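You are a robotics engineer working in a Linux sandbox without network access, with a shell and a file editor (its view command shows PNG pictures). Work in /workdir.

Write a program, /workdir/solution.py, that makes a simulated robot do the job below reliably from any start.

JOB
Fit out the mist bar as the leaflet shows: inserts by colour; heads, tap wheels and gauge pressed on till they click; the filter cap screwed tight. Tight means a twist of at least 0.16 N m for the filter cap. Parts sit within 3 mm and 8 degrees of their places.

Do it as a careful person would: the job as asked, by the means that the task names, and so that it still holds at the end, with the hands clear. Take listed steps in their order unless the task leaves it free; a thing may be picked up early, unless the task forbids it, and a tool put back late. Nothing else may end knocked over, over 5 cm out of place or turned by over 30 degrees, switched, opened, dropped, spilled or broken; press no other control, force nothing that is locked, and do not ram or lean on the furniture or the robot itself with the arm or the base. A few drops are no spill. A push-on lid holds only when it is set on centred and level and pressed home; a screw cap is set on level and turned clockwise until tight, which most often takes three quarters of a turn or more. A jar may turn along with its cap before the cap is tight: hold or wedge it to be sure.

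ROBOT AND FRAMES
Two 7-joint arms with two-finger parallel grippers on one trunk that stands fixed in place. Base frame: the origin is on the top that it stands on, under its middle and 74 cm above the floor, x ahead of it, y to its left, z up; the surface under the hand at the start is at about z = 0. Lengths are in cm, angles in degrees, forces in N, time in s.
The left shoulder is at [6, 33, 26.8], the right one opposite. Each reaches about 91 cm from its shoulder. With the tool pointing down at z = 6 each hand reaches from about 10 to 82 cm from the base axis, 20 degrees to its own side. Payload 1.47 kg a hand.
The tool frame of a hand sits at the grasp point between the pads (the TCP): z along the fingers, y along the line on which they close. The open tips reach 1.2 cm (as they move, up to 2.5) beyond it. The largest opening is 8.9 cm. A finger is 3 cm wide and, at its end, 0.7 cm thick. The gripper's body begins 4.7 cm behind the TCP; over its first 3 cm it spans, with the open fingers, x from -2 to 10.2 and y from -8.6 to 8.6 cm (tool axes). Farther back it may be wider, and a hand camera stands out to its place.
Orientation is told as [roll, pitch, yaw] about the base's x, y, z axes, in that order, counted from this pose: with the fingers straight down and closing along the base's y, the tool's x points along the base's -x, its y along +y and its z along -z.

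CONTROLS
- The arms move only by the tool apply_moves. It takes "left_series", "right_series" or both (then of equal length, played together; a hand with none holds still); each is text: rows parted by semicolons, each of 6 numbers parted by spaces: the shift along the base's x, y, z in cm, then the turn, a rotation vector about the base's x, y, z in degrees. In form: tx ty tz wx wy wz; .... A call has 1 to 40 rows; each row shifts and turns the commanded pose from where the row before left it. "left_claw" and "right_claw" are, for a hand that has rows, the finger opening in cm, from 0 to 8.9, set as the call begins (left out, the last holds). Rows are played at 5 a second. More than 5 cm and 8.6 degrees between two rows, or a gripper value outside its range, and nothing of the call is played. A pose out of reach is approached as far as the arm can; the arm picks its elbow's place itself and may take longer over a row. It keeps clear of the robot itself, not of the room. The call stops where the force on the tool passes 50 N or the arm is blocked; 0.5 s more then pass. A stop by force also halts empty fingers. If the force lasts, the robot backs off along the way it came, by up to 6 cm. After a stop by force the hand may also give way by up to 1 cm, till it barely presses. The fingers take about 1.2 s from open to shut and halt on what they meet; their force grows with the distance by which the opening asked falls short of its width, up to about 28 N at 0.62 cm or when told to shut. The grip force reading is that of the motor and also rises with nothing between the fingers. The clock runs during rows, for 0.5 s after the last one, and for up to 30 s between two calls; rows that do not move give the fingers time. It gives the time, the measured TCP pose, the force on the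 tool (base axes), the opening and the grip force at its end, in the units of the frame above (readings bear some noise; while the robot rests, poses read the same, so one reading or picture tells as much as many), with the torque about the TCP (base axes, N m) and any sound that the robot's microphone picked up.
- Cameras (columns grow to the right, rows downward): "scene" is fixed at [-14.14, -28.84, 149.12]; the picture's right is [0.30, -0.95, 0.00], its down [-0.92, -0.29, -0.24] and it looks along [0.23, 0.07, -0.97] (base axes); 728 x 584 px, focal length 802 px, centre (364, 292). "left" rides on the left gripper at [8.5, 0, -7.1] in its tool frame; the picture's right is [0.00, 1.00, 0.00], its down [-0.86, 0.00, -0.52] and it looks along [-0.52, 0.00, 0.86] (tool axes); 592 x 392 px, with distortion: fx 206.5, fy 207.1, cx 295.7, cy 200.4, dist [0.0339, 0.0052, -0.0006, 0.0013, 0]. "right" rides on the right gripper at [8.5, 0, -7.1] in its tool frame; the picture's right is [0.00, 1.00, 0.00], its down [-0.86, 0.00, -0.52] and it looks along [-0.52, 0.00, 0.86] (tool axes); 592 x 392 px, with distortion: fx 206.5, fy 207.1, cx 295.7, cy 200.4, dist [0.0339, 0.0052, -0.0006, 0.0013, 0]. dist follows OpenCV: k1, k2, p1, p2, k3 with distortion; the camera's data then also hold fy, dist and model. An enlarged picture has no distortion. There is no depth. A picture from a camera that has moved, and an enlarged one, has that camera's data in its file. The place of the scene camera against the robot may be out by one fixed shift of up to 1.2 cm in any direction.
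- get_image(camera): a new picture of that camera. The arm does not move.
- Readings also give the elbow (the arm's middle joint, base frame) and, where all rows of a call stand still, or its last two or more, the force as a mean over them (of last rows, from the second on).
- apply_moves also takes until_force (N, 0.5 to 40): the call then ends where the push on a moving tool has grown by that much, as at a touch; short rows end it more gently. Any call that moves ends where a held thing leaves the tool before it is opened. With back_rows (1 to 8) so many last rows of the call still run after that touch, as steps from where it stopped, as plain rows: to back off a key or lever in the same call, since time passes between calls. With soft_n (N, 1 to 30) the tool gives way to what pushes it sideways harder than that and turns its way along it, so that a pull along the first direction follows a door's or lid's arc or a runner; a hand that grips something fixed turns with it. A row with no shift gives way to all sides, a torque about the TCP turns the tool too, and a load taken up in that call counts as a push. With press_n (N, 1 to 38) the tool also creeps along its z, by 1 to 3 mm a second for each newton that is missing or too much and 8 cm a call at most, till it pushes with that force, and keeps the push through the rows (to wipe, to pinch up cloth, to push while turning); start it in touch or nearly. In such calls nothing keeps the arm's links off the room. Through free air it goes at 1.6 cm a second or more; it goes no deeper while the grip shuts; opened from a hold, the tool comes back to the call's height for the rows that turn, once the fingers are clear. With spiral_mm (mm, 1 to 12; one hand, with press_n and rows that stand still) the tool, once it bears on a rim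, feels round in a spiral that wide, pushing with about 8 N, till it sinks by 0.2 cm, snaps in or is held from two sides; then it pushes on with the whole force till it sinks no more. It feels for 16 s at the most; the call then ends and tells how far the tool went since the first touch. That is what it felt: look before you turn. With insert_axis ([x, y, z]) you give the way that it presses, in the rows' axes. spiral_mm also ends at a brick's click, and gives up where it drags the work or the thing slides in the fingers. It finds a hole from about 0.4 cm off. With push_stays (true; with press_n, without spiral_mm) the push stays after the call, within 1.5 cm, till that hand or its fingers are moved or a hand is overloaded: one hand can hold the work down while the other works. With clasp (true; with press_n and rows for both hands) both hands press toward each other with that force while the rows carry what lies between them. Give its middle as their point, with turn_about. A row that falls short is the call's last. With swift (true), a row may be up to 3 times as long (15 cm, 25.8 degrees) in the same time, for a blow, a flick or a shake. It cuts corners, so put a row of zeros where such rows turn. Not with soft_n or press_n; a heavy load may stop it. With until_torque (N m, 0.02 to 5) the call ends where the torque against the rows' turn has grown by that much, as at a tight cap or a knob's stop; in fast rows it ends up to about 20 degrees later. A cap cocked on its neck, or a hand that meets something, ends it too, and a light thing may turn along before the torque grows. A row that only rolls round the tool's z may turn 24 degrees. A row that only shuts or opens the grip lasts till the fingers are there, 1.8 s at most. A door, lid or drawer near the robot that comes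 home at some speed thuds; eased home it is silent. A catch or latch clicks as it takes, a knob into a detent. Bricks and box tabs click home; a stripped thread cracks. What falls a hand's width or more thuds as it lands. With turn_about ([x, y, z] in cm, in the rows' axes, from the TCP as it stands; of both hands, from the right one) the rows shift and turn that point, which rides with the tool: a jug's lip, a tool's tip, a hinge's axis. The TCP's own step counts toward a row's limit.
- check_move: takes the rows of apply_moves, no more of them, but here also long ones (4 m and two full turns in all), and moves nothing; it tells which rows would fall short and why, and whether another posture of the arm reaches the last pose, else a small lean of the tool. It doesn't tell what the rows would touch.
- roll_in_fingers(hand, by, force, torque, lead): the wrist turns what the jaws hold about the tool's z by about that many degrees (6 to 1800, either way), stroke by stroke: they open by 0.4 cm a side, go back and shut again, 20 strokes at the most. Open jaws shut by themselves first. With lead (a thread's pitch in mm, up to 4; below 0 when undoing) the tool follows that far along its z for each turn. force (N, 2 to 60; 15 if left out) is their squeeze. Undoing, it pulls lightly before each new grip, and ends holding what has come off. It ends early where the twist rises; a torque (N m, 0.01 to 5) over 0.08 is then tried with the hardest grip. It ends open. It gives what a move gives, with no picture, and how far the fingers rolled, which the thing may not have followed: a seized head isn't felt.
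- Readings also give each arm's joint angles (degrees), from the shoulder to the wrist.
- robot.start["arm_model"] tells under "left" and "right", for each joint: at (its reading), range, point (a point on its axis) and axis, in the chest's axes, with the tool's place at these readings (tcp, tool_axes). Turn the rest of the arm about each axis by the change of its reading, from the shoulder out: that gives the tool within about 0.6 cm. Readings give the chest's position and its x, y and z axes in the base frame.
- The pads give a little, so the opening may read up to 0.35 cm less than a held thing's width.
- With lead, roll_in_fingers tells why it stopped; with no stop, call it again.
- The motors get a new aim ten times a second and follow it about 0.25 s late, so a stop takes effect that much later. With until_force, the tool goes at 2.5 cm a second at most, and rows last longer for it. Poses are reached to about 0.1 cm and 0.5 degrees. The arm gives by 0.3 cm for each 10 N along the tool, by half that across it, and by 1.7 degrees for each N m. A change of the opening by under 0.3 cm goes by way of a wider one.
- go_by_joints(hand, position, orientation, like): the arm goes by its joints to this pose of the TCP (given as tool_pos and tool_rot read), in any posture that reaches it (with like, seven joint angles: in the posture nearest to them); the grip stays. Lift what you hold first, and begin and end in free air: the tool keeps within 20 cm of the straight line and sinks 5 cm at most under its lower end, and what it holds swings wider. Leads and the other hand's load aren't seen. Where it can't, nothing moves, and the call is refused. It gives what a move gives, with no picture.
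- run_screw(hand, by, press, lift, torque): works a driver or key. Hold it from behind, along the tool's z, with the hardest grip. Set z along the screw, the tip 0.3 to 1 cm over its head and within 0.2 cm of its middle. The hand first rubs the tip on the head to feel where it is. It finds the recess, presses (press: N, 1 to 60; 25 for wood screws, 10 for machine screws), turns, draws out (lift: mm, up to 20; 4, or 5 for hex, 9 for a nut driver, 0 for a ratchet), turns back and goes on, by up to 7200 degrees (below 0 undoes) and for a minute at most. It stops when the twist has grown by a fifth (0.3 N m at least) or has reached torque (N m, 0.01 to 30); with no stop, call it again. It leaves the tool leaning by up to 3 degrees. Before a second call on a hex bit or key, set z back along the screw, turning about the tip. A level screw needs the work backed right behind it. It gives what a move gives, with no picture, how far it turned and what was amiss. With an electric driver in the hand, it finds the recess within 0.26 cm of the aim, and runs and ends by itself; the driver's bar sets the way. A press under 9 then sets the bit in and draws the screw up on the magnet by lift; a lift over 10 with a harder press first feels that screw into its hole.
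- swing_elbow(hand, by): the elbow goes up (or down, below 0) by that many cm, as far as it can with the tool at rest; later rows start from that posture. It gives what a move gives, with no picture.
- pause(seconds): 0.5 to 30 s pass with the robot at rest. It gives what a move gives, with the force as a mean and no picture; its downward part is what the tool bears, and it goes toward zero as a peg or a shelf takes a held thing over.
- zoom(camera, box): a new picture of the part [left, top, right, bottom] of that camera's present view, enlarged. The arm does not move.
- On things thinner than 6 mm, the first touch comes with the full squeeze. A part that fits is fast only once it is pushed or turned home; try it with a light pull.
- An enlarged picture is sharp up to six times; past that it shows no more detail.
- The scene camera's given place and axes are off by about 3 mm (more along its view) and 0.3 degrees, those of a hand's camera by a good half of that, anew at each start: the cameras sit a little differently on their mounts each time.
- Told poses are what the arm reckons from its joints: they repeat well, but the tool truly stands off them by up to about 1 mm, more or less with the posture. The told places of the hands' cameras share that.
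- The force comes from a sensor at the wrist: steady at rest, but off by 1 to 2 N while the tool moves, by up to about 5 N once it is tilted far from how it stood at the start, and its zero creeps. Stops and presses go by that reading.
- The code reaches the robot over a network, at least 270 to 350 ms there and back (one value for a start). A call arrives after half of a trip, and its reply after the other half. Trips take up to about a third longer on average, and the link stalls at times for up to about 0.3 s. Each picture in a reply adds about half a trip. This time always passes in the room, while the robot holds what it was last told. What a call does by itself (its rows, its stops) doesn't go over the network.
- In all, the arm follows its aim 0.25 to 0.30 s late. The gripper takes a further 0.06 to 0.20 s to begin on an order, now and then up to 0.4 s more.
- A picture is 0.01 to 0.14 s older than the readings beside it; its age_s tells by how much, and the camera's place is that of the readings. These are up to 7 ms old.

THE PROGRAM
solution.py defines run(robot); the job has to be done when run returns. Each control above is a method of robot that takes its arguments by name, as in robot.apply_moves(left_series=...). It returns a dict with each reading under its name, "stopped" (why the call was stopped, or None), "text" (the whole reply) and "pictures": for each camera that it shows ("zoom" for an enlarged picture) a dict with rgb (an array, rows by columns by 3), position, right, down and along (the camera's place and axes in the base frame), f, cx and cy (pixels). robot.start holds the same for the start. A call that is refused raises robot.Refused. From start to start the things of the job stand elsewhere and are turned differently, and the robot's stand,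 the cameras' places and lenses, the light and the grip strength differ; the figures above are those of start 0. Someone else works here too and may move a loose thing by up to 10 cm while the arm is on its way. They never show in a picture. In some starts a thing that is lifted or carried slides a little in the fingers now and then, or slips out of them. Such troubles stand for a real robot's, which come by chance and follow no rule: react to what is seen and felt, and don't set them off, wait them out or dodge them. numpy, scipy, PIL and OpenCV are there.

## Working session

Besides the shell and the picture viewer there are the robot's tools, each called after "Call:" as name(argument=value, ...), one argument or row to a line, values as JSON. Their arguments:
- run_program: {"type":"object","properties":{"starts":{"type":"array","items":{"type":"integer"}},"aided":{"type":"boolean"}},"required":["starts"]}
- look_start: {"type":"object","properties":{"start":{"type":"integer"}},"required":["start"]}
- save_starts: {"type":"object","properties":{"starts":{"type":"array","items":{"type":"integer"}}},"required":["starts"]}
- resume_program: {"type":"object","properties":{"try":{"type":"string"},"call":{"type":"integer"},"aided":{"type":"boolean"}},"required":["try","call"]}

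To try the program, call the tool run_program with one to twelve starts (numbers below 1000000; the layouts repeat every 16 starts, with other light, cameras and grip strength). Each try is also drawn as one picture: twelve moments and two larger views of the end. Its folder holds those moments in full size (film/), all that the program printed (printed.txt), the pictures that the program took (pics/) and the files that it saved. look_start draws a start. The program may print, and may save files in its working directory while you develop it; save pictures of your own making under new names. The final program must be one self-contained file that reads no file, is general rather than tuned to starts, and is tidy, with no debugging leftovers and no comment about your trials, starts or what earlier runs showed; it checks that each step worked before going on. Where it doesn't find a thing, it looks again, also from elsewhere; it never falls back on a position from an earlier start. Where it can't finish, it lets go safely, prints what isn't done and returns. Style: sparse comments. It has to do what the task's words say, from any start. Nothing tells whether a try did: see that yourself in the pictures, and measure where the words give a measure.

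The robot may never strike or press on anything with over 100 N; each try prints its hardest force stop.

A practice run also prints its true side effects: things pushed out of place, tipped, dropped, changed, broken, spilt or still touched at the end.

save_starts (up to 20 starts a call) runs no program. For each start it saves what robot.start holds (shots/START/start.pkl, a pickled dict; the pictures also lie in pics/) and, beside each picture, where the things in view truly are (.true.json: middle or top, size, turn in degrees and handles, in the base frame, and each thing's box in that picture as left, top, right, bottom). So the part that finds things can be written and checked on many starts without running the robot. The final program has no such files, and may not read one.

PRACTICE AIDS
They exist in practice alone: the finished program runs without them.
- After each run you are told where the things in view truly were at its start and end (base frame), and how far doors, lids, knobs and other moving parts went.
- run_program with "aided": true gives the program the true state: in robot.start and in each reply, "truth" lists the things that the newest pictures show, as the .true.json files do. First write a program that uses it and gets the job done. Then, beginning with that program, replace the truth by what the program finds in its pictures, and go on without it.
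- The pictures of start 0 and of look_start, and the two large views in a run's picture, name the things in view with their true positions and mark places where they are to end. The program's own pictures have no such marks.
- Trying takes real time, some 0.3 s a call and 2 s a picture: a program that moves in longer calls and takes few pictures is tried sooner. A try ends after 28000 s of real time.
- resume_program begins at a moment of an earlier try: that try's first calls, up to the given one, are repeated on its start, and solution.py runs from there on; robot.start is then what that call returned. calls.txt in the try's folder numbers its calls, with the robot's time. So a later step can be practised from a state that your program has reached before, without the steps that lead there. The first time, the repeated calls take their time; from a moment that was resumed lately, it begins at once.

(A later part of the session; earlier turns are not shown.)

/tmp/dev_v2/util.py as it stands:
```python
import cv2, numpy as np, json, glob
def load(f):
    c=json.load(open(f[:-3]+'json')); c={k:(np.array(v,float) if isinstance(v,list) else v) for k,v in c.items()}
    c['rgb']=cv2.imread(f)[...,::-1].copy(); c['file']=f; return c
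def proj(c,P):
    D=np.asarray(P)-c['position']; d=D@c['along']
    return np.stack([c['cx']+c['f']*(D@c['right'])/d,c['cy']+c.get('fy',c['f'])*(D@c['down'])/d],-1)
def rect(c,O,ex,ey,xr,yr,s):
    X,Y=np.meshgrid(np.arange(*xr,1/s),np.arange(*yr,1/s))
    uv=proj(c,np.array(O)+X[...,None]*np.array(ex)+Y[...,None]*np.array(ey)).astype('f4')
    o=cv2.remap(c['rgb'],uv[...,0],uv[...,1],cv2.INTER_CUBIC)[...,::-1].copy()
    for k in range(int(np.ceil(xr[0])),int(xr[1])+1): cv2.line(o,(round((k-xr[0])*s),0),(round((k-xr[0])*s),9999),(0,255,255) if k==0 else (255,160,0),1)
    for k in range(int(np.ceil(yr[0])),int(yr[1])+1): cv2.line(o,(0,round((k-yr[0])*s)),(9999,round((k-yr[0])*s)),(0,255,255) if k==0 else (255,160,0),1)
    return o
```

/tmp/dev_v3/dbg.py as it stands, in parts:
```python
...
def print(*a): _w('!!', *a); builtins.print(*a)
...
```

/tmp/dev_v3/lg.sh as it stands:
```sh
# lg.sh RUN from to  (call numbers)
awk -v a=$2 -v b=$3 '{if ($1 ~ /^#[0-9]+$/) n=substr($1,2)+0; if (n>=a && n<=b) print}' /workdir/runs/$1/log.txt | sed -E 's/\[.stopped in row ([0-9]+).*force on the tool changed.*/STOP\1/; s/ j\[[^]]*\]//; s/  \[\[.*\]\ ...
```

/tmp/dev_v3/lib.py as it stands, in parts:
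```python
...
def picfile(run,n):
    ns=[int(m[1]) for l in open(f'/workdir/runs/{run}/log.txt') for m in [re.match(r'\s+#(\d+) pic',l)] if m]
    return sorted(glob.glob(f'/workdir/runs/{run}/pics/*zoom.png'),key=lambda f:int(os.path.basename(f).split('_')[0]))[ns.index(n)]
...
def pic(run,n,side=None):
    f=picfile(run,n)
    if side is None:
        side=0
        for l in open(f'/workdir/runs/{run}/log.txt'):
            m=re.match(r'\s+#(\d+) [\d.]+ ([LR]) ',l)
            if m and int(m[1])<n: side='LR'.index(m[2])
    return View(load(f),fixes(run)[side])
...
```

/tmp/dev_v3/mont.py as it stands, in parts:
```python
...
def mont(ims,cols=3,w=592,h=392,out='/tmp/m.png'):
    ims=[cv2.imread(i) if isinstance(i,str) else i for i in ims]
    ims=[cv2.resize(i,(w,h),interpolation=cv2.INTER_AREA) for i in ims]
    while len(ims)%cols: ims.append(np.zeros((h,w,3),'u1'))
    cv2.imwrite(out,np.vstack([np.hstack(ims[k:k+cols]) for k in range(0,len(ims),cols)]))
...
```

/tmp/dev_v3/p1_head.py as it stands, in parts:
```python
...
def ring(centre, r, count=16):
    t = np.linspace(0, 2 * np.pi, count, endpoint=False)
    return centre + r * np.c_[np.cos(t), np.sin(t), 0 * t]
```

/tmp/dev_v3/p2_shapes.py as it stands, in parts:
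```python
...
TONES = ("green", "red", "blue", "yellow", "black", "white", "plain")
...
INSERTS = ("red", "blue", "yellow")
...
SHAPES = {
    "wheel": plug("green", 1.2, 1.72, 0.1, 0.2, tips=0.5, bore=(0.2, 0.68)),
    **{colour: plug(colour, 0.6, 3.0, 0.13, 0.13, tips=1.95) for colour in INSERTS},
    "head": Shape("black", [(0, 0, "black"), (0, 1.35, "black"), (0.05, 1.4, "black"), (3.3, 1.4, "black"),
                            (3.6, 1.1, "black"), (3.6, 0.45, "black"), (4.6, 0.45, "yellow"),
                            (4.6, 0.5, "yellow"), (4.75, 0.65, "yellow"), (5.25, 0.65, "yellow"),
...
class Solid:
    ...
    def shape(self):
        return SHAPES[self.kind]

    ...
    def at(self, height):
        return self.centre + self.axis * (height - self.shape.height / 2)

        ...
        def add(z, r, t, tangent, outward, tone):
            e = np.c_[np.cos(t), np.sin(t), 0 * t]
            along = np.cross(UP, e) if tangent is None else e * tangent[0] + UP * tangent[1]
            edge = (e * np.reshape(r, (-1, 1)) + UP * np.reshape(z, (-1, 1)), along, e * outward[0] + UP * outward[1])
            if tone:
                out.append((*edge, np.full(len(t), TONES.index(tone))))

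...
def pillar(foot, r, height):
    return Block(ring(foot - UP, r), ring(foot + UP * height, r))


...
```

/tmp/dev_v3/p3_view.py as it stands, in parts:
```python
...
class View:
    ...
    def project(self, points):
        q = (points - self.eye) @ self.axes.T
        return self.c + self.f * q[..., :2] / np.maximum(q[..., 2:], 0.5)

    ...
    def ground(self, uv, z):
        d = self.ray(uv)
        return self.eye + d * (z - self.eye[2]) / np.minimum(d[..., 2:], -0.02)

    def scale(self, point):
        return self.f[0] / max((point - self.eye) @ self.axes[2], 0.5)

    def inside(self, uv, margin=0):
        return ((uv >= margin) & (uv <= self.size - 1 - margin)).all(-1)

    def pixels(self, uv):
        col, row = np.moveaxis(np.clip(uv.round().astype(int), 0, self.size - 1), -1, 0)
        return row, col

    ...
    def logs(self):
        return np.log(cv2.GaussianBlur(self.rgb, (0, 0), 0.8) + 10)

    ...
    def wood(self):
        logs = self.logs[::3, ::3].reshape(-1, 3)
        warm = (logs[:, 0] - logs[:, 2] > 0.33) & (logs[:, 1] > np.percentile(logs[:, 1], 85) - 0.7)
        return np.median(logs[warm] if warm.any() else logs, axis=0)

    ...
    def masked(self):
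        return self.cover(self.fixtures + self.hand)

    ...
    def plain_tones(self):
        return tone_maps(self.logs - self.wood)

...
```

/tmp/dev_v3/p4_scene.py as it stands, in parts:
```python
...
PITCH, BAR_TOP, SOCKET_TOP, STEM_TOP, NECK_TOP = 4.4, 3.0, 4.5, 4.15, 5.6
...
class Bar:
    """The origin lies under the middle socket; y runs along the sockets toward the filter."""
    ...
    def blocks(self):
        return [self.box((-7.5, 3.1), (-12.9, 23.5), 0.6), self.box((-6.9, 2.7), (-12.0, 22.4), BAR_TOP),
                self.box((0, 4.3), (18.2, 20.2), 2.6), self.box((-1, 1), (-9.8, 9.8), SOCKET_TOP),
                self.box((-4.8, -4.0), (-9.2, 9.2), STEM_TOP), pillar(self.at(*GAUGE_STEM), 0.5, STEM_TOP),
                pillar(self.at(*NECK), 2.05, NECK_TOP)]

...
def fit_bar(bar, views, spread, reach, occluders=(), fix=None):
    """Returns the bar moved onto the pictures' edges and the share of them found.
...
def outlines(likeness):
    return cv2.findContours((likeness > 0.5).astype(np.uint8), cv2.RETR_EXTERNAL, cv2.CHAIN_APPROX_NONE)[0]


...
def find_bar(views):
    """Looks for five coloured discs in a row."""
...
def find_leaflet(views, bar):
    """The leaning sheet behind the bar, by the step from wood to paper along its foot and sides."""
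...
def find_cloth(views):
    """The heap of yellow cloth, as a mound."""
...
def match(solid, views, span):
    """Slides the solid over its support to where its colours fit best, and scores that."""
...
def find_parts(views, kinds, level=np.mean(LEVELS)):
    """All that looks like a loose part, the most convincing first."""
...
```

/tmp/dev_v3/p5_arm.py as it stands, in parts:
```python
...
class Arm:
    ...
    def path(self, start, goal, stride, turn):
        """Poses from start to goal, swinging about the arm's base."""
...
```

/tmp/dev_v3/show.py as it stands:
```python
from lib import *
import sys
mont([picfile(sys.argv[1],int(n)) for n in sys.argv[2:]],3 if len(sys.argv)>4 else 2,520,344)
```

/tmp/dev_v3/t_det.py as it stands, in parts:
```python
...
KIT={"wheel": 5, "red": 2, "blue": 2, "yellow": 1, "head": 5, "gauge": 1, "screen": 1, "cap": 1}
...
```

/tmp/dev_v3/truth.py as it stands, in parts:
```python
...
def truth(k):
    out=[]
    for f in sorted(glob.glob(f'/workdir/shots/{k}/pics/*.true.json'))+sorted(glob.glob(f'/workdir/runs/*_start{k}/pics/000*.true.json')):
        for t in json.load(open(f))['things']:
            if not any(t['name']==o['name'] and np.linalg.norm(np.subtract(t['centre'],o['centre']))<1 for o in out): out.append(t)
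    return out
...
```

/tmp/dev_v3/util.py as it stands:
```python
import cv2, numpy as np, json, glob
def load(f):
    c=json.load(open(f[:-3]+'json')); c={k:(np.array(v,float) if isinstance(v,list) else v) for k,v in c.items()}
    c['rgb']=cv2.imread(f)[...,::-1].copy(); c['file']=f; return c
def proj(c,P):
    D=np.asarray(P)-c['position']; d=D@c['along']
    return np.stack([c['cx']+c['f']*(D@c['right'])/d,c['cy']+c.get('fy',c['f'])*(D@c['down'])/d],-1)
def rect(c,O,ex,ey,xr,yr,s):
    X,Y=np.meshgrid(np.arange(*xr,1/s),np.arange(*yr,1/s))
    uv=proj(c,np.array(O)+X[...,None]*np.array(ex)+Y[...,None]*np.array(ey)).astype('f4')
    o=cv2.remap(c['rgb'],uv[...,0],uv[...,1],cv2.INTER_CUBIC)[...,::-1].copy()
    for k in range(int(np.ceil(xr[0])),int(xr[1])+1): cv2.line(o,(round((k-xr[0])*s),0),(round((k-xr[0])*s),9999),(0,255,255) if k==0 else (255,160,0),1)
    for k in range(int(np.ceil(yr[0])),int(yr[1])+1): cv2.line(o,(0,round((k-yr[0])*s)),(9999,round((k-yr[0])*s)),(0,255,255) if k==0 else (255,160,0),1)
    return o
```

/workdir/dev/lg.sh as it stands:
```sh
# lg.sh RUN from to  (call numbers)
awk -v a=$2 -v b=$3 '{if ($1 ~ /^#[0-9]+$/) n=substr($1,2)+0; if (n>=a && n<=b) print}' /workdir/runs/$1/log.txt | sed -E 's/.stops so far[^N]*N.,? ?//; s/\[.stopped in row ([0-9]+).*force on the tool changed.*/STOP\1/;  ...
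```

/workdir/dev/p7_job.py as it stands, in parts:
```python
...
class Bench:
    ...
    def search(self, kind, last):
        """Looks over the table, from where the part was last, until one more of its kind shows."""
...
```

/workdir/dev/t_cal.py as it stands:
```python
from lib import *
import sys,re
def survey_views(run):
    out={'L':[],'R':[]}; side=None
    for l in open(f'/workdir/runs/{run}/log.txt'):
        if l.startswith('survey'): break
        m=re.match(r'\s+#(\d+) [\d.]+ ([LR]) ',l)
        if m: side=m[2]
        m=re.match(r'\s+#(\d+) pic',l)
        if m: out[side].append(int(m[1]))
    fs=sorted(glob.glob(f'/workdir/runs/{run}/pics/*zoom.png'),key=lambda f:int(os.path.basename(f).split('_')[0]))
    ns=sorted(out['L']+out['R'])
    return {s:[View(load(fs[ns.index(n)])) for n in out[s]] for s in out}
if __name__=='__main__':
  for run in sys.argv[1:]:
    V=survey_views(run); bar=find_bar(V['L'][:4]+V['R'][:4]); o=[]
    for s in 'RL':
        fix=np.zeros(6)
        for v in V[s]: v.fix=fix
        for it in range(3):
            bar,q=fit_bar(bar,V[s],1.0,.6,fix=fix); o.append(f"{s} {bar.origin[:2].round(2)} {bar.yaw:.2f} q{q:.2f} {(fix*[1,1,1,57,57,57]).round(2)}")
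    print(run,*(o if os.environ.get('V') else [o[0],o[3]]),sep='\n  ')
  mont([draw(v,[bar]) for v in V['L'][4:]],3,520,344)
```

```bash
cd /workdir/dev; grep -c 'press.* 26 ' ../runs/016_*/log.txt | tr '\n' ' '; grep -h 'press.* 26 ' ../runs/01[36]_*/log.txt | head; W=170 sh lg.sh 016_start24 486 500; grep '^survey' ../runs/016_start24/log.txt | grep -o '<cap[^>]*>'; cat t_det.py t_ih.py t_job.py | cut -c1-250; python3 show.py 016_start24 493 495
```

```text
../runs/016_start11/log.txt:0 ../runs/016_start13/log.txt:0 ../runs/016_start15/log.txt:1 ../runs/016_start17/log.txt:0 ../runs/016_start21/log.txt:0 ../runs/016_start22/log.txt:1 ../runs/016_start23/log.txt:0 ../runs/016_start24/log.txt:0 ../runs/016_start26/log.txt:0 ../runs/016_start28/log.txt:0 ../runs/016_start30/log.txt:0 ../runs/016_start9/log.txt:0 press  R <wheel y-4.4> 26 -> 0.01
press  R <wheel y-8.8> 26 -> 0.05
press  L <wheel y0.0> 26 -> 0.89
  #486 734.3 L [41.03 14.54 10.31 90.90 -0.20] F[-0.1, 0.2, 0.4] g2.36 uf3.5 
  #487 737.1 L [41.06 14.54 8.57 90.80 -0.20] F[0.0, 0.6, 1.3] g2.36 uf3.5 STOP10
  #488 739.8 L [41.06 14.53 8.56 90.80 -0.20] F[0.1, 0.3, 0.5] g3.24 claw3.2 
  #489 741.1 L [41.05 14.54 11.90 90.80 -0.20] F[0.2, 0.2, 0.6] g3.24  
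  #490 743.1 L [41.04 14.54 11.89 90.80 -0.20] F[0.3, 0.1, 0.5] g0.00 claw0.0 
  #491 746.3 L [41.11 14.53 9.64 90.80 -0.10] F[-0.2, 0.3, 0.9] g0.00 uf3 STOP12
press  L <screen y19.2> 3 -> 0.00
fit  L <screen y19.2> -> True
  #492 749.2 L [13.25 21.26 17.35 60.10 -14.70] F[0.3, 0.5, 0.3] g0.00  
  #493 pic
!! the cap is not where it should be
  #494 751.5 L [12.51 17.53 25.06 89.95 -14.90] F[-0.3, 0.4, 0.6] g0.00  
  #495 pic
search  cap [12.59 19.79 1.64] -> None
  #496 754.2 L [13.23 21.08 17.33 60.13 -15.20] F[0.1, 0.4, 0.7] g0.00  
  #497 pic
!! the cap is not where it should be
  #498 756.5 L [12.36 17.57 25.06 89.83 -15.10] F[0.0, 0.4, 0.5] g0.00  
  #499 pic
search  cap [12.53 19.73 1.68] -> None
  #500 759.2 L [13.27 21.18 17.30 59.85 -14.90] F[0.3, 0.4, 1.0] g0.00  
<cap [12.59 19.79 1.64] l0.3 h-9 s0.81>
from lib import *
import sys,time,re
NAMES={'tap wheel':'wheel','mist head':'head','pressure gauge':'gauge','filter screen':'screen','filter cap':'cap'}
def kind(t): return NAMES.get(t['name'],t['name'].split()[0])
KIT={"wheel": 5, "red": 2, "blue": 2, "yellow": 1, "head": 5, "gauge": 1, "screen": 1, "cap": 1}
def scene(run,idx=(0,1,2,3,6,7,8,9)):
    A=views(run); V=[A[i] for i in idx]
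    bar=find_bar(V); bar,q=fit_bar(bar,V,1.0,.6)
    global FIX; FIX=[]
    for half in (A[:6],A[6:]):
        fix=np.zeros(6)
        for v in half: v.fix=fix
        bar,q=fit_bar(bar,half,1.0,.6,fix=fix); FIX.append((bar.origin[:2].round(2).tolist(),round(float(bar.yaw),2),round(float(q),2),(fix*[1,1,1,57,57,57]).round(2).tolist()))
    F=bar.blocks()+find_leaflet(V,bar)+find_cloth(V)+[pillar(np.array([6,s*33,0.]),r,h) for s in (1,-1) for r,h in ((6.5,1),(5,25))]
    for v in A: v.fixtures=F
    return A,V,bar,F
if __name__=='__main__':
  for run in sys.argv[1:]:
    t0=time.time(); k=int(run.split('start')[1])%16
    A,V,bar,F=scene(run); t1=time.time()
    P=find_parts(V,SHAPES); T=[t for t in truth(k) if 'bar' not in t['name']]
    print(run,FIX if os.environ.get('V') else '',round(time.time()-t1,1),end='')
    out=[];lo=1;err=0
    for kd in KIT:
        Q=[p for p in P if p.kind==kd]
        if len(Q)<KIT[kd]: out.append(f'MISSING {kd}')
        for i,p in enumerate(Q):
            t=min([t for t in T if kind(t)==kd],key=lambda t:flat(t['centre'],p.centre),default=None); d=flat(t['centre'],p.centre) if t else 99
            if d<2 and i<KIT[kd]:
                lo=min(lo,p.score); err=max(err,d)
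                if abs(t['tilt']-p.lean)>20 or abs(t['centre'][2]-p.centre[2])>.6 or p.score<.5: out.append(f'({kd} {p.centre.round(1)} lean {p.lean:.0f}/{t["tilt"]} z{t["centre"][2]} {p.score:.2f})')
            elif i>=KIT[kd] or p.score<.6: out.append(f'{"extra" if i>=KIT[kd] else "?"} {kd} {p.centre.round(0)} l{p.lean:.0f} {p.score:.2f}')
    print(f'   low {lo:.2f} err {err:.2f}','; '.join(out))
    ims=[]
    for v in V:
        c=np.einsum('khw,kc->hwc',v.tones,np.array([[0,255,0],[0,0,255],[255,0,0],[0,255,255],[255,0,255],[255,255,255]],'f4')).clip(0,255)
        ims.append((c*(1-.6*v.masked[...,None])*.8+.25*v.rgb[...,::-1]).clip(0,255).astype('u1'))
    mont(ims,4,460,305)
# replay of first in-hand pictures after each pick
import sys; sys.path.insert(0,'/workdir/dev')
import lib; from ih import *
import pickle,os
def cases(runs):
    out=[]
    for run in runs:
        L=open(f'/workdir/runs/{run}/log.txt').read().split('\n')
        for i,l in enumerate(L):
            if l.startswith('in_fingers') and ' s0.00>' in l.split('->')[0]:
                n=int(re.search(r'#(\d+) pic',' '.join(L[i-2:i]))[1]); out.append((run,n)+state(run,n))
    return out
if __name__=='__main__':
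    C=cases([f'013_start{k}' for k in (0,1,2,3,4,6)])
    for gen,lib.GROW in ((1.0,0.1),(1.0,0.2),(1.0,0.3),(1.6,0.2)):
        lib.GEN=gen; res={}
        for run,n,v,e,f,R in C:
            b=fit_solid(e,[v],[0.1,0.2,0.1,0.1,0.1,0.1],0.3,R); res.setdefault(e.kind,[]).append([*((b.centre-e.centre)@R),b.score])
        print("GEN",gen,lib.GROW)
        for k,r in res.items():
            r=np.array(r); print(f'  {k:7} n{len(r):2} x {np.median(r[:,0]):.2f}±{r[:,0].std():.2f} z {np.median(r[:,2]):.2f}±{r[:,2].std():.2f} score med {np.median(r[:,3]):.2f} low',np.sort(r[:,3])[:5].round(2))
from t_det import *
import pickle,types
def mkjob(run):
    k=int(run.split('start')[1]); A,V,bar,F=scene(run)
    job=Job(types.SimpleNamespace(start=pickle.load(open(f'/workdir/shots/{k%16}/start.pkl','rb'))))
    Arm.reaches=lambda *a:True
    job.bar=bar; job.overview=V; job.furniture+=find_leaflet(V,bar)+find_cloth(V); job.loose=[resting(p,next(v for v in V if v.inside(v.project(p.centre),20))) for p in find_parts(V,SHAPES)]
    return job
```

```bash
cd /workdir/dev; python3 - <<'E'
from lib import *
mont([picfile('016_start24',493),picfile('016_start24',495)]+[picfile('016_start15',n) for n in (8,10,335,342)],3,520,344)
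E
grep -n -B12 -A3 'press.* 26 ' ../runs/016_start15/log.txt | cut -c1-220;  grep -n -B12 -A3 'press.* 26 ' ../runs/013_*/log.txt | cut -c1-220
```

```text
51-  #42 83.5 R [36.77 -25.14 9.10 276.30 -0.20] F[-0.1, -0.3, 0.1] g2.38 j[-10, -17, 26, 158, 12]  
52-  #43 pic
53-fit_bar [<bar [40.03 -16.04] 6.28> 0.91] [0.07 -0.03 -0.15 -0.02 0.14 0.12]
54-in_fingers <wheel [36.79 -25.18 6.97] l0.4 h153 s0.00> -> <wheel [36.70 -25.30 6.98] l0.4 h153 s1.00>
55-measure_held <wheel [-0.14 -0.10 2.12] l180.0 h78 s1.00> tilt 0.0
56-  #44 85.6 R [36.70 -25.16 7.75 276.30 -0.00] F[-0.1, 0.1, 0.1] g2.38 j[-11, -14, 27, 159, 11]  
57-  #45 87.7 R [36.73 -25.12 6.36 276.30 -0.00] F[-0.1, -0.1, 0.1] g2.38 j[-11, -11, 27, 159, 10] {'until_force': 7} 
58-  #46 89.5 R [36.69 -25.10 6.00 276.30 -0.20] F[-1.1, -0.4, 2.1] g2.38 j[-11, -11, 28, 160, 9] {'until_force': 17} ['stopped in row 5 (right hand): the force on the tool changed by as much as was asked; the commanded 
59-  #47 91.8 R [36.71 -25.09 6.05 276.30 -0.20] F[0.0, -0.1, 0.2] g3.27 j[-11, -11, 28, 160, 9] {'right_claw': 3.28} 
60-  #48 93.1 R [36.68 -25.15 9.44 276.20 0.20] F[-0.2, 0.0, 0.1] g3.27 j[-10, -18, 25, 158, 12]  
61-  #49 95.2 R [36.69 -25.15 9.43 276.20 0.20] F[-0.1, 0.0, 0.0] g0.00 j[-10, -18, 25, 158, 12] {'right_claw': 0.0} 
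62-  #50 98.9 R [36.73 -25.09 7.21 276.20 0.10] F[-1.0, -0.1, 1.8] g0.00 j[-10, -13, 26, 159, 10] {'until_force': 26} ['heard: snap', 'stopped in row 14 (right hand): the force on the tool changed by as much as was asked
63:press  R <wheel y-8.8> 26 -> 0.05
64-fit  R <wheel y-8.8> -> True
65-  #51 102.4 R [29.99 -54.00 31.94 225.00 0.00] F[-0.2, -0.1, 0.0] g0.00 j[-39, -31, -2, 131, -1]  
66-  #52 105.0 L [23.48 11.57 15.39 105.10 -0.30] F[0.2, 0.0, 0.1] g8.88 j[32, -36, 19, 160, 13]  
../runs/013_start3/log.txt-128-  #84 164.1 R [37.27 -4.56 9.15 270.00 0.00] F[0.0, 0.4, 0.0] g2.40 j[-60, -19, 102, 136, 28]  
../runs/013_start3/log.txt-129-  #85 pic
../runs/013_start3/log.txt-130-fit_bar [<bar [41.42 -0.26] 0.22> 0.86] [-0.06 -0.14 -0.28 0.07 0.08 0.08]
../runs/013_start3/log.txt-131-in_fingers <wheel [37.27 -4.57 6.95] l0.1 h-180 s0.00>  [[-0.00 1.00 0.00] [1.00 0.00 0.00] [0.00 0.00 -1.00]] -> <wheel [37.18 -4.61 6.96] l0.1 h179 s0.54>
../runs/013_start3/log.txt-132-measure_held <wheel [-0.05 -0.10 2.19] l180.0 h-5 s0.54> tilt 0.0
../runs/013_start3/log.txt-133-  #86 166.4 R [37.09 -4.62 7.78 270.00 -0.10] F[0.0, 0.0, -0.2] g2.40 j[-63, -20, 106, 137, 30]  
../runs/013_start3/log.txt-134-  #87 168.5 R [37.12 -4.59 6.37 270.00 -0.10] F[0.0, -0.4, 0.0] g2.40 j[-67, -22, 111, 137, 34] {'until_force': 7} 
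../runs/013_start3/log.txt-135-  #88 170.7 R [37.11 -4.54 5.96 270.60 0.40] F[-0.1, -0.2, 0.4] g2.36 j[-69, -22, 112, 137, 35] {'until_force': 17} ['stopped in row 6 (right hand): the force on the tool changed by as much
../runs/013_start3/log.txt-136-  #89 172.9 R [37.11 -4.54 5.95 270.60 0.40] F[0.1, -0.3, -0.2] g3.28 j[-69, -22, 112, 137, 35] {'right_claw': 3.26} 
../runs/013_start3/log.txt-137-  #90 174.2 R [37.13 -4.57 9.32 270.60 0.00] F[0.0, 0.1, -0.1] g3.28 j[-59, -18, 101, 136, 27]  
../runs/013_start3/log.txt-138-  #91 176.3 R [37.05 -4.53 9.30 270.60 -0.10] F[0.0, 0.0, -0.2] g0.00 j[-59, -18, 101, 136, 27] {'right_claw': 0.0} 
../runs/013_start3/log.txt-139-  #92 180.1 R [37.15 -4.57 7.17 270.50 -0.10] F[-1.2, -0.2, 2.1] g0.00 j[-66, -21, 109, 137, 31] {'until_force': 26} ['heard: snap', 'stopped in row 14 (right hand): the force on the tool c
../runs/013_start3/log.txt:140:press  R <wheel y-4.4> 26 -> 0.01
../runs/013_start3/log.txt-141-fit  R <wheel y-4.4> -> True
../runs/013_start3/log.txt-142-  #93 183.7 R [29.99 -53.98 31.95 225.00 0.10] F[0.3, -0.1, 0.2] g0.00 j[-66, -34, 18, 131, 10]  
../runs/013_start3/log.txt-143-  #94 186.5 L [17.43 28.25 16.53 119.87 -15.40] F[0.2, 0.3, 0.7] g3.80 j[4, -73, 28, 170, 15]  
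```

View /tmp/m.png

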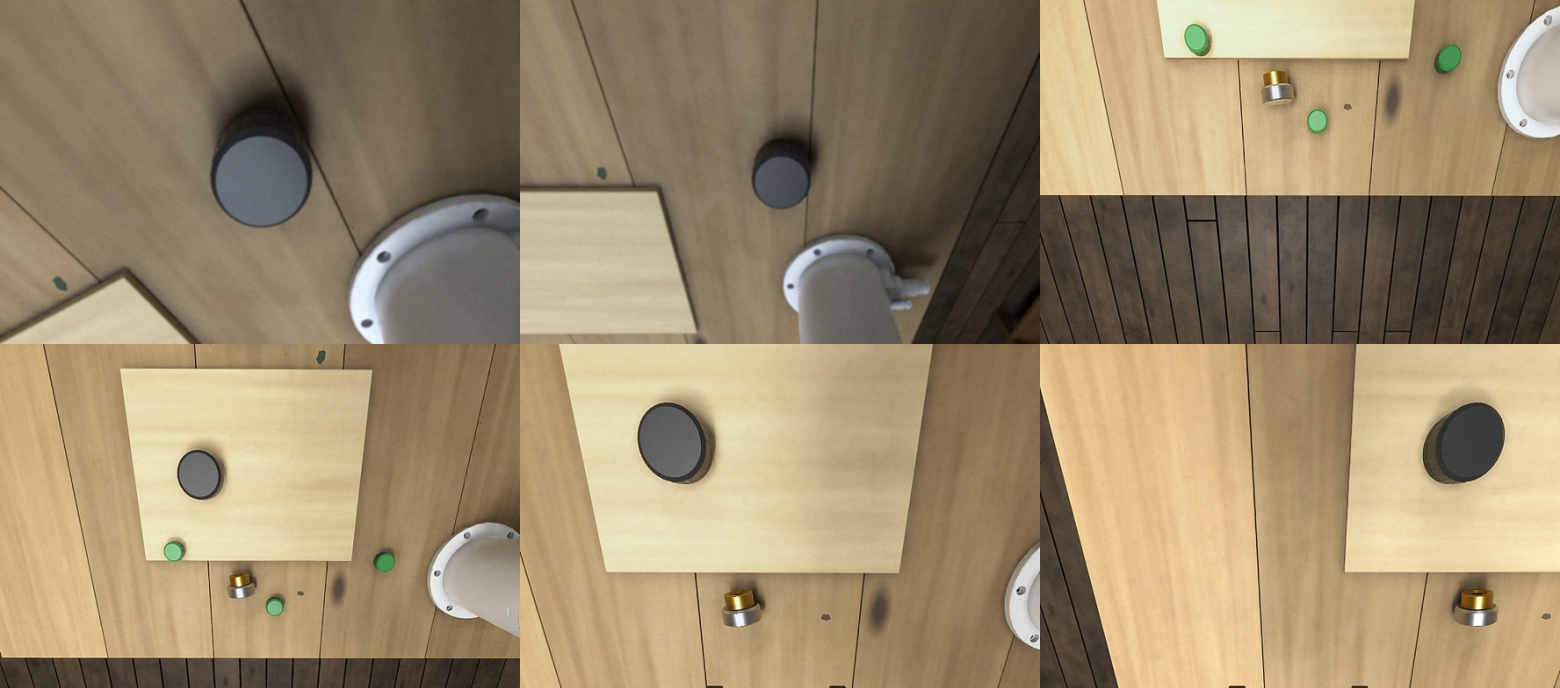

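```bash
cd /workdir/dev; cat > t_tone.py <<'E'
from lib import *
import re,sys
def contrast(v):
    shrink = max(1.0, 0.45 * v.scale(v.ground(v.size / 2, 0)))
    filled = np.where(v.masked[..., None], v.wood, v.logs).astype(np.float32)
    small = cv2.resize(filled, None, fx=1 / shrink, fy=1 / shrink, interpolation=cv2.INTER_AREA)
    around = cv2.medianBlur((small * 45).clip(0, 255).astype(np.uint8), 29).astype(np.float32) / 45
    return v.logs - cv2.resize(around, tuple(map(int, v.size)))
def cases():
  for run in sorted(os.path.basename(os.path.dirname(f)) for f in glob.glob('/workdir/runs/01[36]_*/log.txt')):
    L=open(f'/workdir/runs/{run}/log.txt').read().split('\n'); seen=set()
    for i,l in enumerate(L):
        m=re.match(r'locate <(cap|gauge|screen) .*?> 1 -> <\w+ \[(.*?)\] l([\d.]+)',l)
        if m and m[1] not in seen and float(m[3])<1:
            seen.add(m[1]); n=int(re.search(r'#(\d+) pic',L[i-1])[1]); yield run,n,Solid(m[1],np.array(m[2].split(),float))
  yield '016_start24',493,Solid('cap',np.array([12.59,19.79,1.6]))
if __name__=='__main__':
  R={}
  for run,n,s in cases():
    v=pic(run,n); c=contrast(v); pts=s.at(s.shape.height)+ring(0,.6*s.shape.radius)
    x=np.median(c[v.pixels(v.project(pts))],0); R.setdefault(s.kind,[]).append(f"{x[0]:.2f}/{x[2]-x[0]:.2f}")
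  for k in R: print(k,'r/(b-r):',' '.join(R[k]))
E
python3 t_tone.py; cat ih.py | head -30
```

```text
gauge r/(b-r): 0.09/0.33 0.38/0.40 0.03/0.34 0.02/0.28 0.44/0.42 0.11/0.28 0.11/0.24 0.32/0.39 0.36/0.43
screen r/(b-r): 0.31/0.39 0.35/0.41 0.37/0.43 0.33/0.45 0.31/0.40 0.39/0.39 0.23/0.40 0.25/0.37 0.69/0.43 0.34/0.40 0.01/0.28
cap r/(b-r): -0.56/0.41 -0.68/0.34 -0.69/0.33 -0.77/0.48 -0.74/0.46 -0.56/0.43 -0.79/0.46 -0.79/0.45 -0.63/0.41 -0.65/0.45 -0.25/0.40
# in-hand overlays: ih.py RUN:n ...   (red = expected, green = fitted)
import sys; sys.path.insert(0,'/workdir/dev')
from lib import *
def logline(run,n,key):
    L=open(f'/workdir/runs/{run}/log.txt').read().split('\n')
    i=[k for k,l in enumerate(L) if re.match(rf'\s+#{n} pic',l)][0]
    return ([l for l in L[i:i+4] if l.startswith(key)]+[None])[0]
def solid(t):
    m=re.search(r'<(\w+) \[(.*?)\] l(\S+) h(\S+) s([\d.]+)',t); l,h=np.radians(float(m[3])),float(m[4])
    return Solid(m[1],np.array(m[2].split(),float),UP*np.cos(l)+heading(h)*np.sin(l),float(m[5]))
def armstate(run,n):
    for l in open(f'/workdir/runs/{run}/log.txt'):
        m=re.match(r'\s+#(\d+) [\d.]+ ([LR]) \[(.*?)\] F.* g([\d.]+)',l)
        if m and int(m[1])<n: out=np.array(m[3].split(),float),float(m[4])
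    return out
def state(run,n):
    v=pic(run,n); b=logline(run,n,'fit_bar')
    if b: v.fix=np.array(re.search(r'\] \[(.*?)\]',b)[1].split(),float)/[1,1,1,57,57,57]
    pose,gap=armstate(run,n); R=attitude(*pose[3:])
    v.hand=[Block(pose[:3]+c@R.T) for c,_ in hand_pieces(gap)[:6]]
    a,b=logline(run,n,'in_fingers').split('->')
    return v,solid(a),solid(b),R
def tile(v,solids,label,up=2,w=170,h=200):
    im=draw(v,solids,up); u=(v.project(solids[0].centre)*up).astype(int)
    im=cv2.copyMakeBorder(im,400,400,400,400,0)[u[1]+400-h:u[1]+400+h,u[0]+400-w:u[0]+400+w].copy()
    cv2.putText(im,label,(4,16),0,.5,(255,255,255),1); return im
def sheet(ims,c=4):
    ims=ims+[ims[0]*0]*(-len(ims)%c)
    cv2.imwrite('/tmp/m.png',np.vstack([np.hstack(ims[i:i+c]) for i in range(0,len(ims),c)]))
if __name__=='__main__':
```

```bash
cd /workdir/dev; cp -r /workdir/dev /tmp/dev_v3b 2>/dev/null; time python3 t_det.py 010_start0 010_start1 010_start2 010_start3 010_start4 010_start5 010_start6 010_start7 > /tmp/det_before.txt 2>&1; cat /tmp/det_before.txt; cat > t_sv.py <<'E'
# survey replay on job runs
from t_cal import *
from t_det import KIT,kind
import time
def replay(run):
    V=survey_views(run); O=V['L'][:4]+V['R'][:4]; bar=find_bar(O)
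    for s in 'RL':
        fix=np.zeros(6)
        for v in V[s]: v.fix=fix
        for it in range(2): bar,q=fit_bar(bar,V[s],1.0,.6,fix=fix)
    F=bar.blocks()+find_leaflet(O,bar)+find_cloth(O)+[pillar(np.array([6,s*33,0.]),r,h) for s in (1,-1) for r,h in ((6.5,1),(5,24))]
    for v in O: v.fixtures=F
    return O,bar
if __name__=='__main__':
  for run in sys.argv[1:]:
    O,bar=replay(run); t1=time.time(); P=find_parts(O,SHAPES); k=int(run.split('start')[1])%16
    T=[t for t in truth(k) if 'bar' not in t['name']]; out=[]; lo=1
    for kd in KIT:
        Q=[p for p in P if p.kind==kd]
        if len(Q)<KIT[kd]: out.append(f'MISSING {kd}')
        for i,p in enumerate(Q):
            if i<KIT[kd]: lo=min(lo,p.score)
            if i>=KIT[kd] or p.score<.55 or kd=='gauge': out.append(f'{"extra " if i>=KIT[kd] else ""}{kd} {p.centre.round(1)} l{p.lean:.0f} {p.score:.2f}')
    print(run,f'{time.time()-t1:.0f}s low {lo:.2f}','; '.join(out),flush=True)
E
ls -d ../runs/016_* | xargs -n1 basename | xargs -P2 -n6 python3 t_sv.py | sort | tee /tmp/sv_before.txt
```

```text
010_start0  8.0   low 0.62 err 0.33 extra screen [10. 27.  2.] l90 0.39
010_start1  5.2   low 0.64 err 0.37 
010_start2  5.1   low 0.65 err 0.27 (head [21.9  2.1  3.3] lean 0/0 z2.7 0.71)
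010_start3  5.4   low 0.64 err 0.36 (head [24.3  4.5  1.9] lean 1/0 z2.7 0.69)
010_start4  6.2   low 0.59 err 0.14 
010_start5  8.5   low 0.56 err 0.26 (wheel [32.9 41.9  1.3] lean 90/0 z0.9 0.75)
010_start6  6.5   low 0.63 err 0.22 (wheel [46.8 31.8  1.4] lean 1/28 z1.3 0.76)
010_start7  7.1   low 0.65 err 0.22 (wheel [21.9 45.4  1.2] lean 1/26 z1.3 0.84)
016_start11 6s low 0.64 gauge [42.1 38.6  2.2] l0 0.99
016_start13 6s low 0.66 gauge [25.2 56.2  1.4] l0 0.99
016_start15 6s low 0.58 extra red [ 26.9 -44.4   0.5] l90 0.36; MISSING gauge
016_start17 5s low 0.61 gauge [31.6 50.   2.1] l1 0.89
016_start21 7s low 0.61 extra red [ 19.2 -49.    0.6] l90 0.39; gauge [38.3 21.3  2.3] l0 0.72
016_start22 7s low 0.60 gauge [10.7 21.   1.4] l1 0.86
016_start23 6s low 0.62 gauge [18.1 30.3  1.4] l1 0.89
real	1m1.225s
user	1m1.235s
sys	0m0.410s
Traceback (most recent call last):
  File "/workdir/dev/t_sv.py", line 16, in <module>
    O,bar=replay(run); t1=time.time(); P=find_parts(O,SHAPES); k=int(run.split('start')[1])%16
          ~~~~~~^^^^^
  File "/workdir/dev/t_sv.py", line 10, in replay
    for it in range(2): bar,q=fit_bar(bar,V[s],1.0,.6,fix=fix)
                              ~~~~~~~^^^^^^^^^^^^^^^^^^^^^^^^^
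  File "<string>", line 458, in fit_bar
AttributeError: 'NoneType' object has no attribute 'origin'
```

```bash
cd /workdir/dev; python3 - <<'E'
from t_cal import *
for r in ('24','26','28','30','9'):
    V=survey_views('016_start'+r); print(r,len(V['L']),len(V['R']))
V=survey_views('016_start24')
mont([v.rgb[...,::-1].astype('u1') for v in V['L'][2:4]+V['R'][2:4]+V['L'][7:8]+V['R'][7:8]],3,520,344)
E
```

```text
24 15 15
26 7 7
28 7 7
30 7 7
9 7 7
```

View /tmp/m.png

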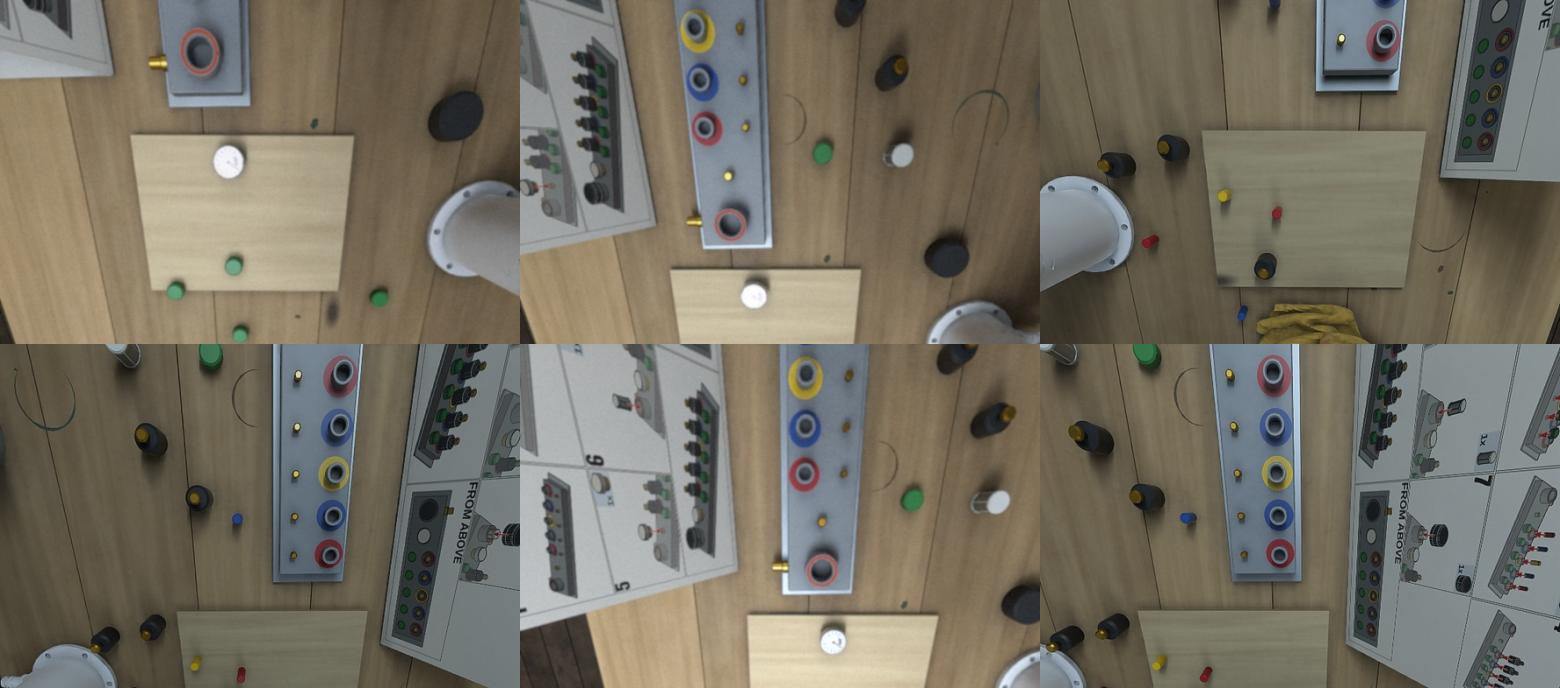

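```bash
cd /workdir/dev; python3 - <<'E'
from t_cal import *
V=survey_views('016_start24'); ims=[]
for view in [V['L'][3],V['R'][3],V['R'][7]]:
    for colour in INSERTS:
        for outline in outlines(view.plain_tones[TONES.index(colour)]):
            if len(outline) > 30:
                hull = view.ground(cv2.convexHull(outline)[:, 0], BAR_TOP)[:, :2].astype(np.float32)
                centre, radius = cv2.minEnclosingCircle(hull)
                if radius>1.1: print(colour,np.round(centre,1),round(radius,2),round(cv2.contourArea(hull),1),view.inside(outline[:, 0], 1).all())
    print()
    c=np.einsum('khw,kc->hwc',view.plain_tones[1:4],np.array([[0,0,255],[255,0,0],[0,255,255]],'f4')).clip(0,255)
    ims.append((c*.8+.25*view.rgb[...,::-1]).clip(0,255).astype('u1'))
mont(ims,3,520,344)
E
```

```text
red [43.4  4.3] 1.64 8.1 True
blue [43.4 -0.1] 1.82 9.9 True
yellow [43.5 -4.5] 1.64 7.7 True

red [ 31.9 -30.4] 1.19 2.0 True
red [ 43.3 -13.4] 1.68 8.5 True
blue [ -1.6 -31.4] 2.16 4.7 False
blue [  6.9 -31.3] 6.43 64.8 False
blue [ 12.7 -25.3] 1.22 3.7 True
blue [ 55.1 -24.8] 2.29 3.7 True
blue [ 19.7 -23.4] 1.19 3.4 True
blue [ 55.8 -20.9] 2.66 9.0 True
blue [ 65.9 -11.4] 1.13 2.2 False
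blue [ 55.2 -14.8] 8.58 66.0 True
blue [27.5 -7.1] 1.23 3.9 True
blue [53.4 -2.7] 1.34 3.8 True
blue [22.6 -1.1] 1.25 3.8 True
blue [54.7  0.1] 2.55 9.3 True
blue [55.4  4.4] 2.54 10.2 True
blue [52.8  3. ] 3.76 1.2 False
blue [40.6 -5. ] 12.61 211.1 False
yellow [ 25.6 -28.4] 1.16 1.9 True

red [ 32.2 -30.5] 1.33 2.4 True
red [ 43.3 -13.4] 1.68 8.6 True
blue [ 11.7 -29.3] 3.88 24.1 False
blue [ 12.8 -25.5] 1.38 4.3 True
blue [ 19.8 -23.4] 1.2 3.5 True
blue [ 55.3 -21.2] 2.0 5.9 True
blue [ 80.3 -20.3] 1.14 0.8 False
blue [ 66.8 -16.6] 2.24 8.4 True
blue [ 56.  -16.5] 1.8 4.8 True
blue [ 53.  -14.8] 1.3 1.1 True
blue [ 63.1 -11.3] 1.16 1.8 True
blue [ 54.6 -10. ] 3.85 22.7 True
blue [27.6 -7.1] 1.23 3.6 True
blue [66.5 -3.9] 1.13 1.7 True
blue [66.5 -1.9] 1.66 5.4 True
blue [22.6 -1.1] 1.24 3.7 True
blue [54.2  0.3] 1.16 2.6 True
blue [54.6  4.2] 2.37 6.0 True
blue [41.3 -5. ] 12.52 208.7 False
yellow [ 25.7 -28.5] 1.35 2.3 True
```

View /tmp/m.png

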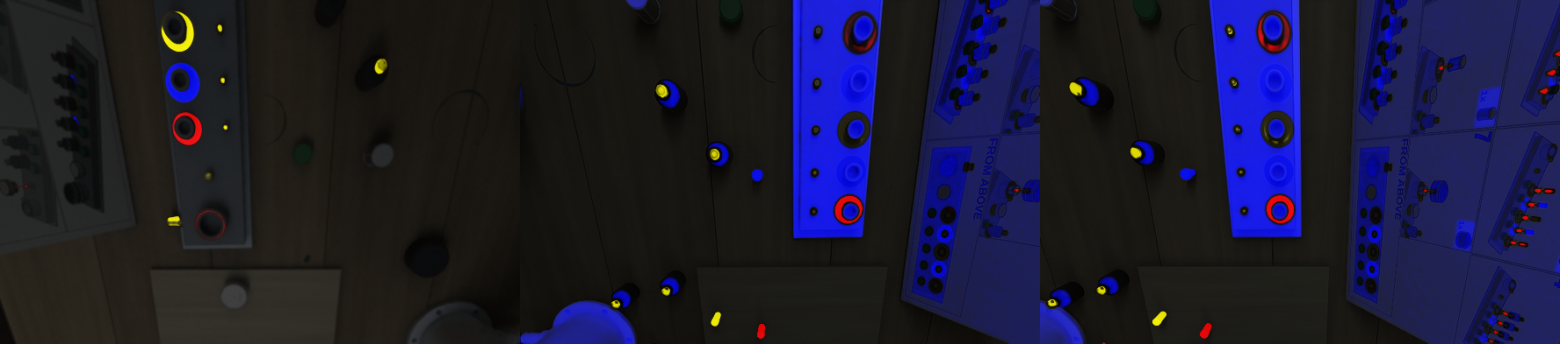

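```bash
cd /workdir/dev; cat > t_st.py <<'E'
from t_cal import *
def logbar(run):
    l=[l for l in open(f'/workdir/runs/{run}/log.txt') if l.startswith('survey')][0]
    m=re.match(r'survey <bar \[(\S+) (\S+)\] (\S+)>',l); return Bar(np.array([float(m[1]),float(m[2]),0]),float(m[3]),None)
RUNS=sorted(os.path.basename(os.path.dirname(f)) for f in glob.glob('/workdir/runs/01[36]_*/log.txt'))
if __name__=='__main__':
 for run in RUNS:
    V=survey_views(run); bar=logbar(run); o=[]
    for s in 'LR':
        v=V[s][3]
        def med(P):
            uv=v.project(np.array(P)); uv=uv[v.inside(uv)]
            return np.median(v.logs[v.pixels(uv)],0) if len(uv) else np.full(3,np.nan)
        st=med([bar.at(-2.8,y,3) for y in np.arange(-10,11,.5)])-v.wood
        pa=med([bar.at(22,y,5) for y in np.arange(-10,15,.5)])-v.wood
        D=[med(ring(bar.at(0,(k-2)*PITCH,3),1.5))-v.wood-st for k in range(5)]
        o.append(f"{s} wood {v.wood[1]:.1f} rb{v.wood[0]-v.wood[2]:.2f} steel {st[2]-st[0]:.2f} paper {pa[2]-pa[0]:.2f} "+' '.join(f"{d[0]-d[1]:.2f}/{d[1]-d[2]:.2f}" for d in D if not np.isnan(d[0])))
    print(run[4:],' | '.join(o))
E
python3 t_st.py
```

```text
start0 L wood 5.2 rb0.51 steel 0.48 paper nan 0.73/-0.01 | R wood 5.0 rb0.47 steel 0.47 paper 0.35 0.57/-0.01 -0.22/-0.39 0.10/0.70 -0.18/-0.35 0.53/-0.01
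start1 L wood 4.9 rb0.46 steel 0.48 paper 0.37 0.83/-0.04 -0.16/-0.36 0.16/0.59 -0.10/-0.24 0.40/-0.01 | R wood 4.9 rb0.56 steel 0.47 paper nan 0.24/-0.02
start2 L wood 4.8 rb0.62 steel 0.50 paper 0.38 0.92/-0.03 -0.19/-0.41 0.17/0.79 -0.14/-0.33 0.56/-0.01 | R wood 4.9 rb0.53 steel 0.48 paper nan 0.38/-0.00 -0.02/-0.19 0.03/0.26 -0.02/-0.10
start3 L wood 4.7 rb0.42 steel 0.49 paper 0.36 -0.30/-0.46 0.18/0.97 -0.19/-0.41 0.59/-0.01 | R wood 5.0 rb0.46 steel 0.47 paper 0.36 0.44/-0.02 -0.14/-0.32 0.02/0.37 -0.10/-0.22
start4 L wood 4.8 rb0.43 steel 0.47 paper 0.36 0.55/-0.03 -0.10/-0.26 0.10/0.31 -0.06/-0.17 0.31/-0.01 | R wood 4.5 rb0.45 steel 0.51 paper nan 0.51/-0.03
start6 L wood 4.9 rb0.48 steel 0.49 paper nan 1.01/-0.05 | R wood 4.9 rb0.54 steel 0.48 paper 0.38 0.70/-0.05 -0.19/-0.43 0.16/0.89 -0.18/-0.38 0.59/-0.01
start11 L wood 4.8 rb0.55 steel 0.48 paper 0.34 0.33/-0.01 -0.06/-0.18 0.09/0.45 -0.10/-0.24 0.42/-0.01 | R wood 4.8 rb0.55 steel 0.48 paper nan 0.65/-0.03 -0.12/-0.28 0.14/0.50
start13 L wood 4.8 rb0.47 steel 0.48 paper 0.38 0.98/-0.06 -0.27/-0.44 0.16/0.75 -0.13/-0.32 0.50/-0.02 | R wood 4.7 rb0.45 steel 0.49 paper nan 0.28/-0.00 -0.09/-0.21 0.06/0.34
start15 L wood 5.1 rb0.45 steel 0.48 paper 0.37 0.19/-0.01 | R wood 5.0 rb0.53 steel 0.48 paper 0.37 0.25/-0.01 -0.08/-0.21 0.04/0.71 -0.15/-0.33 0.56/-0.02
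start17 L wood 5.0 rb0.48 steel 0.46 paper 0.36 0.74/-0.04 -0.16/-0.33 0.11/0.53 -0.10/-0.21 0.37/-0.02 | R wood 4.8 rb0.49 steel 0.50 paper nan 0.39/-0.01
start21 L wood 5.0 rb0.46 steel 0.48 paper nan 0.80/-0.04 | R wood 4.9 rb0.49 steel 0.48 paper 0.37 0.78/-0.03 -0.27/-0.47 0.18/0.96 -0.18/-0.40 0.64/-0.02
start22 L wood 4.8 rb0.44 steel 0.48 paper nan 0.06/0.02 | R wood 5.1 rb0.46 steel 0.47 paper 0.36 0.77/-0.03 -0.26/-0.48 0.15/0.78 -0.20/-0.36 0.60/-0.03
start23 L wood 4.8 rb0.54 steel 0.49 paper nan -0.33/-0.48 0.18/1.08 -0.20/-0.44 0.66/-0.01 | R wood 4.9 rb0.54 steel 0.49 paper nan 0.73/-0.01 -0.11/-0.34 0.13/0.51 -0.06/-0.27 0.36/-0.00
start24 L wood 4.7 rb0.35 steel 0.51 paper nan 0.18/0.99 -0.23/-0.44 0.71/-0.03 | R wood 4.4 rb0.54 steel 0.74 paper 0.60 0.84/-0.05 -0.16/-0.41 0.12/0.59 -0.09/-0.27 0.39/-0.02
start26 L wood 4.9 rb0.39 steel 0.49 paper 0.36 -0.10/-0.26 0.53/-0.01 | R wood 4.8 rb0.36 steel 0.50 paper 0.38 0.85/-0.04 -0.26/-0.45 0.17/0.85 -0.16/-0.33 0.53/-0.03
start28 L wood 4.7 rb0.50 steel 0.49 paper 0.38 0.98/-0.06 -0.27/-0.47 0.18/0.87 -0.13/-0.34 0.50/-0.02 | R wood 4.7 rb0.46 steel 0.49 paper nan 0.41/-0.01 -0.07/-0.21 0.07/0.25 -0.09/-0.25
start30 L wood 4.9 rb0.40 steel 0.48 paper nan -0.19/-0.38 0.79/-0.04 | R wood 5.0 rb0.35 steel 0.50 paper 0.38 0.69/-0.03 -0.22/-0.41 0.16/0.79 -0.15/-0.34 0.56/-0.03
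start9 L wood 4.9 rb0.46 steel 0.49 paper nan 0.19/1.09 -0.26/-0.47 0.75/-0.03 | R wood 5.0 rb0.39 steel 0.47 paper 0.37 0.22/-0.00 -0.07/-0.14 0.03/0.27 -0.03/-0.09 0.30/-0.01
```

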